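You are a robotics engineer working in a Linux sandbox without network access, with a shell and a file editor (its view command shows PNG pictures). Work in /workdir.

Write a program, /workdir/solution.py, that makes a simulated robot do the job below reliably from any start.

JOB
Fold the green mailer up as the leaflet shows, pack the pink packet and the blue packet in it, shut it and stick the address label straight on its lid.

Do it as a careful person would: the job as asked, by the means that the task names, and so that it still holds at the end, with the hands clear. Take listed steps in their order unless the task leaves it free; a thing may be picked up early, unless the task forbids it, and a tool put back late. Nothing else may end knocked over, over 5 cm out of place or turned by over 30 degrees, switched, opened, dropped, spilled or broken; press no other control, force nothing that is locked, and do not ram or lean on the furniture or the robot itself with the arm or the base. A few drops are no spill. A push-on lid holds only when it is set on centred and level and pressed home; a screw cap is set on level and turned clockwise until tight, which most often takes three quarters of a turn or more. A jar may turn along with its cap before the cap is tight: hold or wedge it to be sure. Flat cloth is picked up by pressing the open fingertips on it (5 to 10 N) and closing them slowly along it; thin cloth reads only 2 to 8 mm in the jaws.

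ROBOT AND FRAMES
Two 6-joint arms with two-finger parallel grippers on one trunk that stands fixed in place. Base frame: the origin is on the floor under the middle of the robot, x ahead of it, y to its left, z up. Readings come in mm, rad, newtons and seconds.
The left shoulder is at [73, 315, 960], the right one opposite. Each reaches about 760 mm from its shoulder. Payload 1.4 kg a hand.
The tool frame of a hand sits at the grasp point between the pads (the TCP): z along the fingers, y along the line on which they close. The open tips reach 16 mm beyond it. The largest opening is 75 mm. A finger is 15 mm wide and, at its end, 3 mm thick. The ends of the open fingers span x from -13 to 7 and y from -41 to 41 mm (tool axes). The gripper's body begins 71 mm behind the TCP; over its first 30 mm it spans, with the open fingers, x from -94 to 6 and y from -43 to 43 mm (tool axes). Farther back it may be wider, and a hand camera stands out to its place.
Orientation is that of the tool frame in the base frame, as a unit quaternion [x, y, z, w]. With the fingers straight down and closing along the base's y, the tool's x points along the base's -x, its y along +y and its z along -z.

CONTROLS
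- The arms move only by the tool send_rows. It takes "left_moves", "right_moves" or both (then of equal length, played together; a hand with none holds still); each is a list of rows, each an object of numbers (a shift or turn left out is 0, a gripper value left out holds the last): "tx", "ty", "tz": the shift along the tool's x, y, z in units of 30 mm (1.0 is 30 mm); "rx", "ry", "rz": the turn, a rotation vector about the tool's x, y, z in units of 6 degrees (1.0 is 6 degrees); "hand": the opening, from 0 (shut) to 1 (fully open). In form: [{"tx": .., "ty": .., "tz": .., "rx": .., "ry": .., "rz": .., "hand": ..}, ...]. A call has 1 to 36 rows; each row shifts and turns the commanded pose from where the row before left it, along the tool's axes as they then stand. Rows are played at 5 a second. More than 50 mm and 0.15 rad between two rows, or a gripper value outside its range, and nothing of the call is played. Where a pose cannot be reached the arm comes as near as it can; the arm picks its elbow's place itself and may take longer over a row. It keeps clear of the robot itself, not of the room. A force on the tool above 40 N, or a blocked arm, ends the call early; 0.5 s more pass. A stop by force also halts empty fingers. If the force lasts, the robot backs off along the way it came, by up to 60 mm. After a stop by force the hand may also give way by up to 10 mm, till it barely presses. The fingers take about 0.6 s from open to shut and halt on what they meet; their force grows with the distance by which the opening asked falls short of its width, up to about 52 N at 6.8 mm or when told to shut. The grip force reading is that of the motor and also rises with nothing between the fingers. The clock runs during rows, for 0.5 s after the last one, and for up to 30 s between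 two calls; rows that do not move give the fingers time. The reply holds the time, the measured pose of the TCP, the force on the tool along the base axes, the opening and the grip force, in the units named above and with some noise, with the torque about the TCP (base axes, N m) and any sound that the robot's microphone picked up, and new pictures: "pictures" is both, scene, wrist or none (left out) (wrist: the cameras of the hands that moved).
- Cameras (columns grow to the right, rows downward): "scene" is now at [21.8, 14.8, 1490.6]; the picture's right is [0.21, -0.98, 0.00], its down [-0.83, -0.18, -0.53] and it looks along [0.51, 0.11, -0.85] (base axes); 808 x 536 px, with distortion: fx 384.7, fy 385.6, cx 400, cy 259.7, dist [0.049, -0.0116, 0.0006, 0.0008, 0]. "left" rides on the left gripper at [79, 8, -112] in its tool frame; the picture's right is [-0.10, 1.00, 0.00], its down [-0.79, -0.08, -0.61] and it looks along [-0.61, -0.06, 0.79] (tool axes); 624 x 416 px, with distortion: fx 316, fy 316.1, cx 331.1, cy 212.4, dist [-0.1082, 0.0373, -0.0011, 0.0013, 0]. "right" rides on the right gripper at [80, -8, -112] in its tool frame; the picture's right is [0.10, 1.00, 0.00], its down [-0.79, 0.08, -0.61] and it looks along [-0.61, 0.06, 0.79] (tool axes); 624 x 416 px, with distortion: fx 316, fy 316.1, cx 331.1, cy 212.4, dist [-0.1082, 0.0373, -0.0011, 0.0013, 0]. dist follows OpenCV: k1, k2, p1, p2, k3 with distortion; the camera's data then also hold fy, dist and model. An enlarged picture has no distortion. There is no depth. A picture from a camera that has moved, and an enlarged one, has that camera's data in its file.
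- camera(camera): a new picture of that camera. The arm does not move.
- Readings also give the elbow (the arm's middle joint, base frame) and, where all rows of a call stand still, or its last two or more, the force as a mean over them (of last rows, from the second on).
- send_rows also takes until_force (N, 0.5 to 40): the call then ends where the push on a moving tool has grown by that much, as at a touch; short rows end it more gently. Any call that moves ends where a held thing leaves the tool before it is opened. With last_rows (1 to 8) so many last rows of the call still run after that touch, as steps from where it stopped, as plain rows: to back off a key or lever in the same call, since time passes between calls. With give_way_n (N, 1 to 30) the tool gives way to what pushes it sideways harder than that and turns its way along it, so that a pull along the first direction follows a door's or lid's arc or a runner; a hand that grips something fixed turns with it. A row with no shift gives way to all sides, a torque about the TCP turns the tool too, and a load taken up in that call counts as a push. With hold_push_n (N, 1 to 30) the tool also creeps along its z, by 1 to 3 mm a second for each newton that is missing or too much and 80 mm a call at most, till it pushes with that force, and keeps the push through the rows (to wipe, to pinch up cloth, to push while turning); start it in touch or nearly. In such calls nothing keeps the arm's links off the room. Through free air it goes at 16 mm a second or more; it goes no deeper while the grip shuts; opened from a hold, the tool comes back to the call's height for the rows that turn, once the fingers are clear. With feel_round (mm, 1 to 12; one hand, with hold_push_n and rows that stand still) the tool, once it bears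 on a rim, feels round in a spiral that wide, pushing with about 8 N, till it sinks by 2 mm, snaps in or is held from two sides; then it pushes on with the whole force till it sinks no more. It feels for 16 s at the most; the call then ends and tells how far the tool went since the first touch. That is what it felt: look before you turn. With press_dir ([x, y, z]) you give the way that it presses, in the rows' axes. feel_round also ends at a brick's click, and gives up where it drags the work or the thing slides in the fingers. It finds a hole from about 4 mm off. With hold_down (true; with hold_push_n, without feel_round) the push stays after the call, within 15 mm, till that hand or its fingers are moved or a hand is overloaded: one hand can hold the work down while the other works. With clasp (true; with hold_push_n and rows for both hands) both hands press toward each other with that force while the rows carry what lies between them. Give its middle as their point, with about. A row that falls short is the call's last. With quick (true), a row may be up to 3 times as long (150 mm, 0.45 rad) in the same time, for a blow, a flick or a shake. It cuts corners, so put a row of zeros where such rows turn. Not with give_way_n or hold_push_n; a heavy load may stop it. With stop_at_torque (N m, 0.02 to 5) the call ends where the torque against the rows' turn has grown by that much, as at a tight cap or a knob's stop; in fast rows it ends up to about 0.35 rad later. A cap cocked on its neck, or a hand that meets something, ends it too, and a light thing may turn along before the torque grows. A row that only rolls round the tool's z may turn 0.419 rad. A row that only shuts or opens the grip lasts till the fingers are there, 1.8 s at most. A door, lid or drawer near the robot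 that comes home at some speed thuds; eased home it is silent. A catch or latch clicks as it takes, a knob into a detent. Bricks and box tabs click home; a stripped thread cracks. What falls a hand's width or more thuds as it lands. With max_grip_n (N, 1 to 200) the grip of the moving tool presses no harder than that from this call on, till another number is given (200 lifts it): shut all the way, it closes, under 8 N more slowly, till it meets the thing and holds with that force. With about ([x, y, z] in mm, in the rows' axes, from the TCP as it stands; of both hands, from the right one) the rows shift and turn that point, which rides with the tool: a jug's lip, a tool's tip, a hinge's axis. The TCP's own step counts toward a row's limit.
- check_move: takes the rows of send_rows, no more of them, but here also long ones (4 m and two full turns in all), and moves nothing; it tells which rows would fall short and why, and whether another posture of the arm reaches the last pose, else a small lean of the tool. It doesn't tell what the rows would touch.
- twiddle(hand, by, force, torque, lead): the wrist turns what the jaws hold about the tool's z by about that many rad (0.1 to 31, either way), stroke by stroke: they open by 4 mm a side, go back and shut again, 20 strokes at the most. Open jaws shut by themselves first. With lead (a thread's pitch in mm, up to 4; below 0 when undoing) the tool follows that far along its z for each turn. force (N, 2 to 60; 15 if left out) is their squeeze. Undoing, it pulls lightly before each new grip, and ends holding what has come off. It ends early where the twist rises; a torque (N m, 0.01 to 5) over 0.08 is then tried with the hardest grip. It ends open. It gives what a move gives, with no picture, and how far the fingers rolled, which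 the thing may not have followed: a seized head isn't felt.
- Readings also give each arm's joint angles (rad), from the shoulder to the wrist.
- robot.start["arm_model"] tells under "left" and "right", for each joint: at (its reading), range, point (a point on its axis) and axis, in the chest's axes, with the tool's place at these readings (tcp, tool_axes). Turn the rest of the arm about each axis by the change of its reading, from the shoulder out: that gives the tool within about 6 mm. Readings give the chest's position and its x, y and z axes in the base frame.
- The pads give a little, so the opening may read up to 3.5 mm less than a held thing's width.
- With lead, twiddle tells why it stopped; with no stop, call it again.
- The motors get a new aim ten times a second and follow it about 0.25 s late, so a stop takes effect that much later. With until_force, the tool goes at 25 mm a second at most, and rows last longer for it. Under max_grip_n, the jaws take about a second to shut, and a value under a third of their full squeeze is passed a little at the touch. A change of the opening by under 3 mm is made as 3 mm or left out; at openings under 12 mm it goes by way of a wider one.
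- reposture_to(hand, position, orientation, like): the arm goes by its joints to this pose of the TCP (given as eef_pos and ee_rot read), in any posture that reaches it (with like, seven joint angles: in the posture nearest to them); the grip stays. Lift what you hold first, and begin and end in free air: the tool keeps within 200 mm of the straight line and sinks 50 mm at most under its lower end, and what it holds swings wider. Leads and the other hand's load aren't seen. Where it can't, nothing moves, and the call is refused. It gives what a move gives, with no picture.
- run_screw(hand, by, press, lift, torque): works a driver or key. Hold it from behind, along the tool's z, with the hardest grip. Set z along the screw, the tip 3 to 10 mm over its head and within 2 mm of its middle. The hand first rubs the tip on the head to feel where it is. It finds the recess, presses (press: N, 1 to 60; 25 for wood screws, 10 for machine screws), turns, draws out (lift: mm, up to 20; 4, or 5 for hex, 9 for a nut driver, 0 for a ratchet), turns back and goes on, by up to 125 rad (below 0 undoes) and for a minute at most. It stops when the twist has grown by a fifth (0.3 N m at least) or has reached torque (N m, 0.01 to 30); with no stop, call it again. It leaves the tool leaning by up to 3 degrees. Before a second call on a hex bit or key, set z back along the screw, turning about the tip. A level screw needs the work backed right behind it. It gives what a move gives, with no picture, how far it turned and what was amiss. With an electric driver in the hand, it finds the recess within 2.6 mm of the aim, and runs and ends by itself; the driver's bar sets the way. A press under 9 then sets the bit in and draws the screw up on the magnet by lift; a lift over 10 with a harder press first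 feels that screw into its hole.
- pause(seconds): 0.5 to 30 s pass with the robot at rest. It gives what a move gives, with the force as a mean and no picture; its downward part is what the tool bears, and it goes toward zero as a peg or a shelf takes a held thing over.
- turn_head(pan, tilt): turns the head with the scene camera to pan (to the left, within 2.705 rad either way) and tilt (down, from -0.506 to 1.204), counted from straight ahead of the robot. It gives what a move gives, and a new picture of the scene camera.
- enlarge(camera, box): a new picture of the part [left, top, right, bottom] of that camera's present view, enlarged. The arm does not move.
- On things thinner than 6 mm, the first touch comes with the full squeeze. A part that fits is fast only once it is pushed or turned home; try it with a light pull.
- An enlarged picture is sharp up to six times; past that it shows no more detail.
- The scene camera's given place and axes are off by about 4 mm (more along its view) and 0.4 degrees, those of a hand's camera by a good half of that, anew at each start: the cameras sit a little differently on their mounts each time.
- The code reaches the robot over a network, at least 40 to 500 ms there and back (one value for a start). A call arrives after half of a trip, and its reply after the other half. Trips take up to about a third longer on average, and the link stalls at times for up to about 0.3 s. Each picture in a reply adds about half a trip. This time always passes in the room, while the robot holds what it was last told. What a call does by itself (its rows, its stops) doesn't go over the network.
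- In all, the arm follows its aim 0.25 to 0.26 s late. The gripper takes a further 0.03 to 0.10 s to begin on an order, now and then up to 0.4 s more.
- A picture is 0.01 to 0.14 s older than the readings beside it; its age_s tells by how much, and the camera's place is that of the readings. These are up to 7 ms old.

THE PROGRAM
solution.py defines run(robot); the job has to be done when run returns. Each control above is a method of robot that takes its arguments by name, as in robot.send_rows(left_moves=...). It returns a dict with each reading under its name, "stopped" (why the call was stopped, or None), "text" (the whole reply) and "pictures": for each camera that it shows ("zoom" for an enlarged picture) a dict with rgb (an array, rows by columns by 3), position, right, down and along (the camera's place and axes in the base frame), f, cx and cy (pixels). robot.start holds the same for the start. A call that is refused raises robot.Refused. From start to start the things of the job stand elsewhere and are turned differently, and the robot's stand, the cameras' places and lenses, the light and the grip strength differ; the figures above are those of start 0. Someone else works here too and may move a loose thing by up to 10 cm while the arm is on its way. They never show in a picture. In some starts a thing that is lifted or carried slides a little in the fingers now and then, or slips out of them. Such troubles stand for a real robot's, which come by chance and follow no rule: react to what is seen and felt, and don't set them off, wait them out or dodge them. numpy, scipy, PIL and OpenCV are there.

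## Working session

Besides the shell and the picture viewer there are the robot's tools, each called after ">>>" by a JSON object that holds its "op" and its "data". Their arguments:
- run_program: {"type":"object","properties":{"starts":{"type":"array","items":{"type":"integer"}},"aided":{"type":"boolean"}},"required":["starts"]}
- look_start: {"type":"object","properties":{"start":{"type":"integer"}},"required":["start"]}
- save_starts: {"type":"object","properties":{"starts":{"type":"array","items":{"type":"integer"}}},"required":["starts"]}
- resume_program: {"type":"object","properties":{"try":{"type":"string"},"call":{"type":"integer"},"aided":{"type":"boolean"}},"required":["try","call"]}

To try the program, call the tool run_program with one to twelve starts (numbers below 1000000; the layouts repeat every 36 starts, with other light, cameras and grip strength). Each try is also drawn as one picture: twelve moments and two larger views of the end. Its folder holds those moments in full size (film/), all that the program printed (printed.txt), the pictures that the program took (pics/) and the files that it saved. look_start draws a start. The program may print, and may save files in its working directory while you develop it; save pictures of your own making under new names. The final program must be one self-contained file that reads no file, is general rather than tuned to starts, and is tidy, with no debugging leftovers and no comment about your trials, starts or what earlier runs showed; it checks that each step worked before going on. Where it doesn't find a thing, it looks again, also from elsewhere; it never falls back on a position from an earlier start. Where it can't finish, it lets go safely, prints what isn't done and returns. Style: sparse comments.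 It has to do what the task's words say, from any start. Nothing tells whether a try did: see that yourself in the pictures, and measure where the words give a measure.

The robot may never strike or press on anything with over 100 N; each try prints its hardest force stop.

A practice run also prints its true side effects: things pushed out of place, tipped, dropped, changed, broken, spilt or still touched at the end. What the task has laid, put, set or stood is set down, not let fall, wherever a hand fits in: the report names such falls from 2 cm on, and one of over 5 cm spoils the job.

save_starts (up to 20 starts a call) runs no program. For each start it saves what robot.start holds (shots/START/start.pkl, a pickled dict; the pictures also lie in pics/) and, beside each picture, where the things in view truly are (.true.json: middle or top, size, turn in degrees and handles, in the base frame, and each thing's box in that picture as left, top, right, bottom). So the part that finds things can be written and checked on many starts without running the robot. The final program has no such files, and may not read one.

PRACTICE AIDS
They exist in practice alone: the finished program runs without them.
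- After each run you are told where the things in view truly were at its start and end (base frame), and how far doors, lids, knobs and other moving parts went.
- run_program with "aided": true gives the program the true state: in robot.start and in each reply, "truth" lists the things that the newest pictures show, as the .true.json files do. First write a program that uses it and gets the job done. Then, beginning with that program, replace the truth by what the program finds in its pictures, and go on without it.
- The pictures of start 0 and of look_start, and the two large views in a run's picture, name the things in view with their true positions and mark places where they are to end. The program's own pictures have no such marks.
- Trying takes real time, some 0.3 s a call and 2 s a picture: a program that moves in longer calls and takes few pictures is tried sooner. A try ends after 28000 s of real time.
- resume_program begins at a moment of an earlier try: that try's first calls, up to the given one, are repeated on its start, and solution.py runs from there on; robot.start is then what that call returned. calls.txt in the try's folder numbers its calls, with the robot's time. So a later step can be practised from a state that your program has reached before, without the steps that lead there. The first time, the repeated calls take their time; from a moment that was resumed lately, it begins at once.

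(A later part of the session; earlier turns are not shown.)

```bash
cd /workdir && wc -l src/*.py
```

```text
   195 src/arrange.py
    80 src/blank.py
     5 src/cal25.py
   348 src/core.py
    74 src/dev.py
    79 src/dev2.py
   102 src/dev3.py
    15 src/e1.py
    44 src/e10.py
    23 src/e11.py
    52 src/e12.py
    20 src/e2.py
    22 src/e3.py
    29 src/e4.py
    57 src/e5.py
    13 src/e6.py
    35 src/e7.py
    18 src/e8.py
    23 src/e9.py
    82 src/ex.py
    14 src/f1.py
   310 src/fold.py
    21 src/g1.py
     6 src/g2.py
    30 src/g3.py
    21 src/h1.py
    20 src/h2.py
    20 src/k1.py
   105 src/label.py
   190 src/lid.py
    77 src/main.py
   178 src/mover.py
    97 src/pack.py
   101 src/plan.py
    63 src/shape.py
   244 src/sight.py
   223 src/survey.py
    39 src/t0.py
     1 src/x1.py
    19 src/x2.py
  3095 total
```

```bash
cd /workdir && cat src/fold.py
```

```text
def rested(place, angles):
    return shifted(place, UP * (TABLE + CARD / 2 - apply(place, card_points(tuple(angles.items())))[:, 2].min()))


def side_wall(side):
    return ("base", *((part, side) for part in ("outer", "top", "inner", "front ear", "back ear")))


PIN = [(20, -10, 45), (35, 15, 55), (0, -40, 30), (90, -20, 130)]
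# The three crease angles of a side wall; the hand's lean and opening; its push on the card and toward the box.
ROLL = [(40, 0, 0, 55, 0, 0.8, 0), (58, 2, 1, 55, 0, 1.3, 0), (76, 3, 2, 55, 0, 1.5, 0), (90, 6, 5, 55, 0, 2.2, 0),
        (91, 8, 7, 55, 70, 2.3, 0), (92, 18, 15, 50, 70, 3.2, 0), (89, 30, 25, 45, 70, 3.4, -0.5), (85, 42, 35, 40, 70, 3.6, -0.3),
        (83, 54, 45, 34, 68, 3.8, 0), (83, 63, 55, 26, 60, 4.0, 1), (84, 70, 65, 18, 50, 4.0, 2.5), (86, 76, 72, 10, 38, 4.0, 3.5)]


class Folder(Arranger):
    def nudging(self, angles, panel, along, depth, R, opening=0.0, finger=0, free=1, moments=None):
        """A fingertip on a panel's outer face, `depth` in from its edge, holding its crease at that angle."""
        angles = {**self.angles, **angles}
        _, crease, away, _ = PANELS[panel]
        T = panel_pose(panel, angles)
        out, normal = T[:3, :2] @ away, T[:3, 2]
        edge = apply(T, [*(crease + np.multiply(away, panel_size(panel)[1]) + along * np.abs(away[::-1])), 0])
        flanks = np.concatenate([(FINGER[4:8] * [1, s, 1] - TIP) @ R.T for s in ([finger] if finger else [1, -1])])
        ride = np.clip(np.arctan2(flanks @ normal, flanks @ out).max(), 0, 1.2) if R[:, 2] @ out < 0 else 0
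        corner = 5.5 * abs(R[:, 0] @ normal) + (1.2 if finger else 2.5) * abs(R[:, 1] @ normal)
        tip = edge - depth * (math.cos(ride) * out + math.sin(ride) * normal) - corner * normal
        contact = edge if ride else tip
        moments = {panel: crease_moment(panel, angles[panel], self.angles[panel]), **(moments or {})}
        levers = np.array([cross(axis, contact - point) for point, axis in (crease_line(name, angles) for name in moments)])
        force = np.linalg.solve(levers.T @ levers + 60 * np.eye(3), levers.T @ list(moments.values()))
        at, turned = TIP + [0, finger * (opening / 2 + 1.2), 0], self.place[:3, :3]
        axes = np.array([normal, out, cross(normal, out)]) @ turned.T
        return Touch(self.place @ posed(R, tip, at), opening, turned @ force, at, (), axes, free, depth + 10)

    def pinning(self, side, u, right, back, spin):
        pose = self.place @ posed(leaning(right, back, spin, side), [side * u, 0, CARD + 2])
        return {self.hand(side): Touch(pose, force=-20 * UP, near=25)}

    def lift_front(self):
        """With one fingertip pressed on the base and the other against the front wall's edge, tip the hand till the crease gives."""
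        def spanning(tilt, finger, v, height, push, side, u, lean):
            at = TIP + [0, side * finger * 36.5, 0]
            pose = self.place @ posed(turn([-1, 0, 0], tilt) @ leaning(lean, 0, 90, side), [side * u, v, height + 5 * abs(sin(lean))], at)
            return {self.hand(side): Touch(pose, 72, -push * UP, at, ("base", "front"))}

        states = (-6, 1, -131, 44, 0), (-2.5, -1, -45, 3, 23), (29, -1, -45, 3, 23)
        way = self.prepare("lift the front wall", lambda *s: [self.stage(spanning(*state, *s)) for state in states],
                           [(45, 28, 65), (0, -10, 30)], ways=[(1,), (-1,)])
        arm = self.hand(way[0])
        self.approach(arm, spanning(-6, 1, -131, 4, 0, *way)[arm], 40 * UP, self.glance)
        self.glide(spanning(-6, 1, -130, 0, 0.5, *way), spanning(-6, 1, -118, 0.5, 0, *way), step=2)
        self.settle(arm, tries=1)
        self.snap("nudged", arm.name)
        level = spanning(*states[1], *way)[arm]
        self.glide({arm: backed(level, NONE)}, {arm: level._replace(at=0.83 * level.at + 0.17 * TIP)}, rows=4)
        self.hold(arm, 3, 0, max_grip_n=14)
        self.snap("shut", arm.name)
        if arm.opening < 55:
            raise Failed("the finger missed the front wall's edge")
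        with suppress(Failed):
            self.glide(*[{arm: spanning(tilt, *states[2][1:], *way)[arm]._replace(opening=0)} for tilt in range(2, 30, 3)])
        self.snap("tipped", arm.name)
        self.hold(arm, 2, 1)
        self.glide(spanning(24, -1, -45, 6, 0, *way), spanning(10, -1, -52, 55, 0, *way), rows=3, max_grip_n=200)
        self.angles["front"] = 10

    def raise_front(self):
        left, right = self.arms

        def pushed(angle, u, entry, lean, back, *pin):
            lean, depth = np.interp(angle, [22, 80], [entry, lean]), np.interp(angle, [3, 16, 35, 60], [0, 8, 8, 15])
            touch = self.nudging({"front": angle}, "front", u, depth - 6 * abs(sin(lean)) * (angle < 20), leaning(lean, back, 90), 32, 1)
            held = Touch(self.place @ posed(leaning(*pin, -1), [-18, 32, CARD + 2]), force=-20 * UP, near=25)
            return self.stage({right: touch, left: held}, {"front": angle})

        rest = self.angles["front"]
        settings = self.prepare("raise the front wall", lambda *s: [pushed(a, *s) for a in (rest, 90, 158)],
                                [(35, 20, 55), (0, -15, 25), (25, 0, 45), (-30, -45, -25)] + PIN[1:])
        first = pushed(rest, *settings).hands
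        self.press({left: first[left]})
        self.glance()
        first = pushed(rest, *settings).hands
        self.approach(right, backed(first[right], -10 * self.place[:3, 1]), 45 * UP)
        self.glide({right: first[right]}, step=4)
        self.guide([{right: pushed(a, *settings).hands[right]} for a in (*range(22, 143, 12), 150, 158) if a > rest], optional=2)
        self.snap("front", "right")
        self.robot.pause(seconds=18)
        self.angles.update({"front": 93, ("front ear", 1): -22, ("front ear", -1): -22})
        free = backed(pushed(85, *settings).hands[right], NONE)
        self.glide({right: pushed(128, *settings).hands[right]}, {right: free}, {right: backed(free, -45 * free.pose[:3, 2])}, rows=3)
        self.leave(left, 80 * UP)

    def raise_back(self):
        """Break the back crease by lifting the base, take the lid while it hangs in the air, and pull the back wall over by it."""
        left, right = self.arms
        broken = 30.0

        def lifting(angle, u, slant, *pin):
            place, angles = self.place @ tipped([0, 59, CARD / 2], [-1, 0, 0], angle), {"back": angle, "front": min(self.angles["front"], 104 - angle)}
            grip = self.front_grip(place, angles, u, slant)
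            force = place[:3, 2] * (crease_moment("back", angle, 0) / 118 + 0.2)
            held = Touch(self.place @ posed(leaning(*pin, -1), [-45, 76, CARD + 2]), force=-14 * UP, near=25)
            return self.stage({right: grip._replace(force=force, axes=place[:3, [2, 1, 0]].T, free=1), left: held}, angles, place)

        def both(place, angles, u, slant, v, skew, loaded=False):
            angles = {**self.angles, **angles}
            lid = place @ panel_pose("lid", angles) @ gripping(-60, v, -skew)
            crease = apply(inverse(lid) @ place, crease_line("lid", angles)[0] + [u, 0, 0])
            wall = (place @ panel_pose("back", angles))[:3, [2, 1, 0]].T
            bend, unbend = crease_moment("back", angles["back"], broken), crease_moment("lid", angles["lid"], 0)
            pushes = [(bend - unbend) / 63, min(-bend / 118 - 0.5, (bend - unbend) / 63 * cos(angles["back"]))]
            force = np.linalg.lstsq([wall[0], place[:3, 2]], pushes, rcond=None)[0] * loaded
            counter = -force * [1, 1, angles["back"] < 80] - loaded * UP * (angles["back"] >= 80)
            return self.stage({left: Touch(lid, 0, force, crease, ("lid", ("wing", -1)), wall, 1),
                               right: self.front_grip(place, angles, u, slant)._replace(force=counter, axes=place[:3, [1, 0, 2]].T, free=1)},
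                              angles, place)

        def taking(tilt, roll, yaw, pull, sag, *grips):
            R = turn(UP, yaw) @ turn([0, 1, 0], roll) @ turn([-1, 0, 0], tilt + 0.8 * roll + broken)
            angles = {**self.angles, "front": 85 - sag, "back": broken}
            return both(rested(self.place @ posed(R, [0, -59 - pull, 0], [0, -59, 0]), angles), angles, *grips)

        def bending(angle, *grips):
            return both(self.place, {"front": np.interp(angle, [95, 157], [82, 66]), "back": angle, "lid": np.interp(angle, [95, 157], [0, -50])}, *grips, loaded=True)

        def lowering(share, take, *grips):
            angles = {**self.angles, "front": 82, "back": 80}
            angles = {name: angle + share * (angles[name] - angle) for name, angle in take.angles.items()}
            return both(rested(blend(take.place, self.place, share), angles), angles, *grips, loaded=True)

        def stages(*settings):
            take, grips = taking(*settings), settings[5:]
            wide = take.hands[left]._replace(opening=WIDEST)
            eased = both(self.place, {"back": 92, "lid": -22}, *grips)
            out = backed(eased.hands[left], -85 * eased.hands[left].pose[:3, 2], opening=WIDEST)
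            return [take._replace(hands={**take.hands, left: t}) for t in (wide, backed(wide, -85 * take.place[:3, 0]))] + [
                lowering(0.35, take, *grips), lowering(0.7, take, *grips), bending(110, *grips), bending(157, *grips), eased._replace(hands={left: out})]

        settings = self.prepare("raise the back wall", stages, [
            (5, -5, 30), (15, 0, 35), (0, -40, 40), (0, -60, 100), (15, 0, 30), (10, -30, 50), (25, -10, 45), (180, 160, 205), (20, -10, 40)])
        grips = settings[5:]
        pin = self.plan("break the back crease", lambda *s: [lifting(a, *grips[:2], *s) for a in (0, 58)], [(40, 15, 60), (0, -30, 40), (60, -30, 130)])
        flat = lifting(0, *grips[:2], *pin).hands
        self.grasp(right, flat[right], -60 * flat[right].pose[:3, 2], check=self.glance)
        self.press({left: flat[left]})
        self.guide([{right: lifting(a, *grips[:2], *pin).hands[right]} for a in (8, 18, 28, 38, 48, 58)], limit=3)
        self.snap("broken")
        self.glide(*[{right: backed(lifting(a, *grips[:2], *pin).hands[right], NONE)} for a in (48, 39, broken)])
        target, rests, eased, take = self.place, self.angles, lifting(broken, *grips[:2], *pin), taking(*settings)
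        try:
            self.place, self.angles = eased.place, eased.angles
            self.leave(left, -90 * flat[left].pose[:3, 2])
            self.rest(left)
            self.glide({right: take.hands[right]._replace(force=0.4 * UP)})
            self.settle(right, tries=1)
            self.place, self.angles = take.place, take.angles
            self.snap("lifted")
            self.grasp(left, take.hands[left], -85 * take.place[:3, 0], WIDEST)
        except Failed:
            self.withdraw(left)
            self.glide({right: backed(flat[right], NONE)}, step=8)
            raise
        finally:
            self.place, self.angles = target, rests
        self.glide(*[lowering(share, take, *grips).hands for share in np.linspace(0.1, 1, 10)])
        self.snap("down")
        self.guide([bending(angle, *grips).hands for angle in (90, 104, 118, 130, 140, 149, 157)], give=10, optional=2)
        self.snap("bent")
        self.robot.pause(seconds=18)
        self.angles.update({"back": 92, "lid": -22, ("back ear", 1): -22, ("back ear", -1): -22})
        rest = both(target, {}, *grips).hands
        self.glide(rest, rows=8)
        self.leave(left, -85 * rest[left].pose[:3, 2], WIDEST)
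        self.leave(right, 65 * UP, 30)

    def fold_ear(self, wall, side):
        arm, ear, way = self.hand(side), (wall + " ear", side), 1 if wall == "back" else -1
        start = self.angles[ear]

        def touch(angle, right, back, spin, swing):
            R = turn(UP, -side * way * swing * (1 - angle / 145)) @ leaning(right, back, spin, side)
            push = self.nudging({ear: angle, wall: upright(angle)}, ear, way * 81, 17, R)
            return push._replace(force=0.85 * push.force - UP * np.interp(angle, [60, 110], [0, 1.2]))

        def upright(angle):
            return np.interp(angle, [0, 60], [self.angles[wall], 90])

        def stages(*settings):
            first, holder = touch(start, *settings[:4]), self.pinning(-side, *settings[4:])
            return [self.stage({arm: backed(first, 30 * first.axes[1] - 10 * first.axes[0]), **holder})] + [
                self.stage({arm: touch(a, *settings[:4]), **holder}, {ear: a, wall: upright(a)}) for a in (start, 40, 90, 145)]

        leans = [(45, 25, 72), (-10, -35, 35), (-40, -100, 130), (0, -30, 30)]
        others = [(*lean, *(liked for liked, _, _ in PIN)) for lean in ((50, 0, -80, 0), (65, 0, 20, 0))]
        lean, pin = np.split(np.array(self.prepare("fold an ear", stages, leans + PIN, others)), 2)
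        self.press(self.pinning(-side, *pin))
        self.glance()
        first = touch(start, *lean)
        self.approach(arm, backed(first, -10 * first.axes[0]), 30 * first.axes[1])
        self.guide([{arm: touch(angle, *lean)} for angle in np.linspace(start, 145, 11)[1:]], limit=3)
        self.robot.pause(seconds=6)
        self.snap("ear", arm.name)
        self.angles[ear] = 82
        last = touch(62, *lean)
        self.glide(*[{arm: touch(angle, *lean)} for angle in (125, 105, 85)], {arm: backed(last, NONE)},
                   {arm: backed(last, -30 * last.pose[:3, 2])})
        self.rest(arm)
        self.leave(self.hand(-side), 70 * UP)

    def rock(self, side):
        """Bend a side flap up by tipping the box onto it."""
        arm = self.hand(side)

        def rocked(angle, u, slant, wall=self.angles["front"]):
            place = self.place @ tipped([side * 88.5, 0, CARD / 2], [0, side, 0], angle)
            grip = self.front_grip(place, {"front": wall}, u, slant, side)
            edge = apply(inverse(grip.pose) @ self.place, [side * 135, -50, 0])
            return self.stage({arm: grip._replace(force=-UP * min(4.5, angle / 4), at=edge)}, {("outer", side): angle}, place)

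        most, *grip = self.prepare("tip the box", lambda most, *grip: [rocked(a, *grip) for a in (0, most / 2, most)],
                                   [(64, 50, 66), (0, -45, 45), (-10, -35, 25)])
        level, angles = rocked(0, *grip).hands[arm], np.linspace(0, most, 7)
        self.grasp(arm, level, -60 * level.pose[:3, 2], 30, self.glance)
        self.glide(*[rocked(angle, *grip).hands for angle in angles[1:]])
        self.snap("rocked")
        self.robot.pause(seconds=4)
        self.glide(*[{arm: backed(rocked(angle, *grip).hands[arm], NONE)} for angle in angles[-2::-1]], rocked(0, *grip, 92).hands)
        self.angles["outer", side] = sprung_back(most)
        self.leave(arm, 65 * UP, 30)

    def roll_side(self, side):
        """Raise a side flap and roll it over the ears; one that is curled already is first stood up by the outer finger."""
        arm = self.hand(side)
        outer, top, inner = (("outer", side), ("top", side), ("inner", side))
        curled = self.angles[top] + self.angles[inner] > 55

        def rolled(wall, strip, fold, lean, opening, push, inward, v, back, *pin):
            angles, R = {outer: wall, top: strip, inner: fold}, leaning(lean, back, 0, side)
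            if push is None:
                touch = self.nudging(angles, outer, v, 25, R, opening, -side)
            else:
                touch = self.nudging(angles, inner, v, 22, R, opening, side, 1 + (strip > 25))
                touch = touch._replace(force=push * touch.axes[0] - inward * side * self.place[:3, 0])
            return self.stage({arm: touch._replace(on=(outer, top, inner)), **self.pinning(-side, *pin)}, angles)

        def stages(*settings):
            first, *later = (rolled(*course[i], *settings) for i in (0, len(course) // 3, -5, -3, -1))
            holder, (v, back) = self.pinning(-side, *settings[2:]), settings[:2]
            locking = [self.squeezing(side, v, back, 22, 4), backed(self.seating(side, 0), 12 * UP, force=-28 * UP)]
            return [self.stage({arm: touch, **holder}) for touch in (backed(first.hands[arm], away - 8 * first.hands[arm].axes[0]), *locking)] + later

        start, away = [self.angles[part] for part in (outer, top, inner)], 32 * side * self.place[:3, 0]
        if curled:
            course = [(wall, *start[1:], 55, 72, None, 0) for wall in np.linspace(min(start[0], 70), 88, 5)] + ROLL[8:]
        else:
            course = [(*start, 55, 0, 0, 0)] + [(state[0], *np.maximum(state[1:3], start[1:]), *state[3:]) for state in ROLL if state[0] > min(start[0] + 5, 80)]
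        settings = self.prepare("roll a side wall", stages, [(19, 12, 25), (-25, -45, -5)] + PIN)
        self.press(self.pinning(-side, *settings[2:]))
        self.glance()
        steps = [{arm: rolled(*state, *settings).hands[arm]} for state in course]
        self.approach(arm, backed(steps[0][arm], -8 * steps[0][arm].axes[0]), away)
        upright = 5 if curled else -7
        self.guide(steps[1:upright], limit=1)
        self.snap("up", arm.name)
        self.guide(steps[upright:-3], limit=3)
        self.snap("over", arm.name)
        self.guide(steps[-3:], limit=3)
        self.snap("rolled", arm.name)
        self.lock_side(side, *settings[:2])
        self.angles.update({outer: 90, top: 90, inner: 90, ("front ear", side): 90, ("back ear", side): 90})
        if self.locked(-side):
            self.angles.update(front=90, back=90)
        self.rest(arm)
        self.leave(self.hand(-side), 70 * UP)

    def locked(self, side):
        return self.angles["inner", side] == 90

    def squeezing(self, side, v, back, lean, lift):
        pose = self.place @ posed(leaning(lean, back, 0, side), [side * 90, v, 26], TIP - [0, side * 4.5, 0])
        return Touch(pose, 0, lift * UP, on=side_wall(side))

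    def seating(self, side, push, opening=0):
        return Touch(self.place @ posed(leaning(0, -49, 0, side), [side * 85.5, -44, 67], PALM), opening, -push * UP, PALM, side_wall(side))

    def lock_side(self, side, v, back):
        """Squeeze the rolled flap into a double wall, ease its tabs over the floor, and press them home with the palm."""
        arm, level = self.hand(side), self.squeezing(side, v, back, 0, -1)
        self.clicks = 0
        self.glide({arm: level}, rows=6)
        for lean in (16, 22, 28):
            self.glide({arm: self.squeezing(side, v, back, lean, 4)}, {arm: level}, rows=5)
            if arm.opening < 11:
                break
        self.snap("squeezed", arm.name)
        if not 6 < arm.opening < 12:
            raise Failed("a side wall does not close")
        self.hold(arm, 3, 0, max_grip_n=9)
        self.glide({arm: self.seating(side, 10)}, rows=8)
        for push in (18, 23, 27, 30):
            self.glide({arm: self.seating(side, push)}, rows=3)
            self.noted("seat", push, arm.miss(PALM), arm.force)
            if self.clicks > 1:
                break
        self.snap("clicked", arm.name)
        self.glide({arm: self.seating(side, 22, 14)}, {arm: self.seating(side, 22, 20)}, {arm: self.seating(side, 0, 20)}, rows=3)
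        self.glide({arm: backed(self.seating(side, 0, 20), 75 * UP)}, max_grip_n=200)
        if not self.clicks:
            raise Failed("the tabs of a side wall did not click")
```

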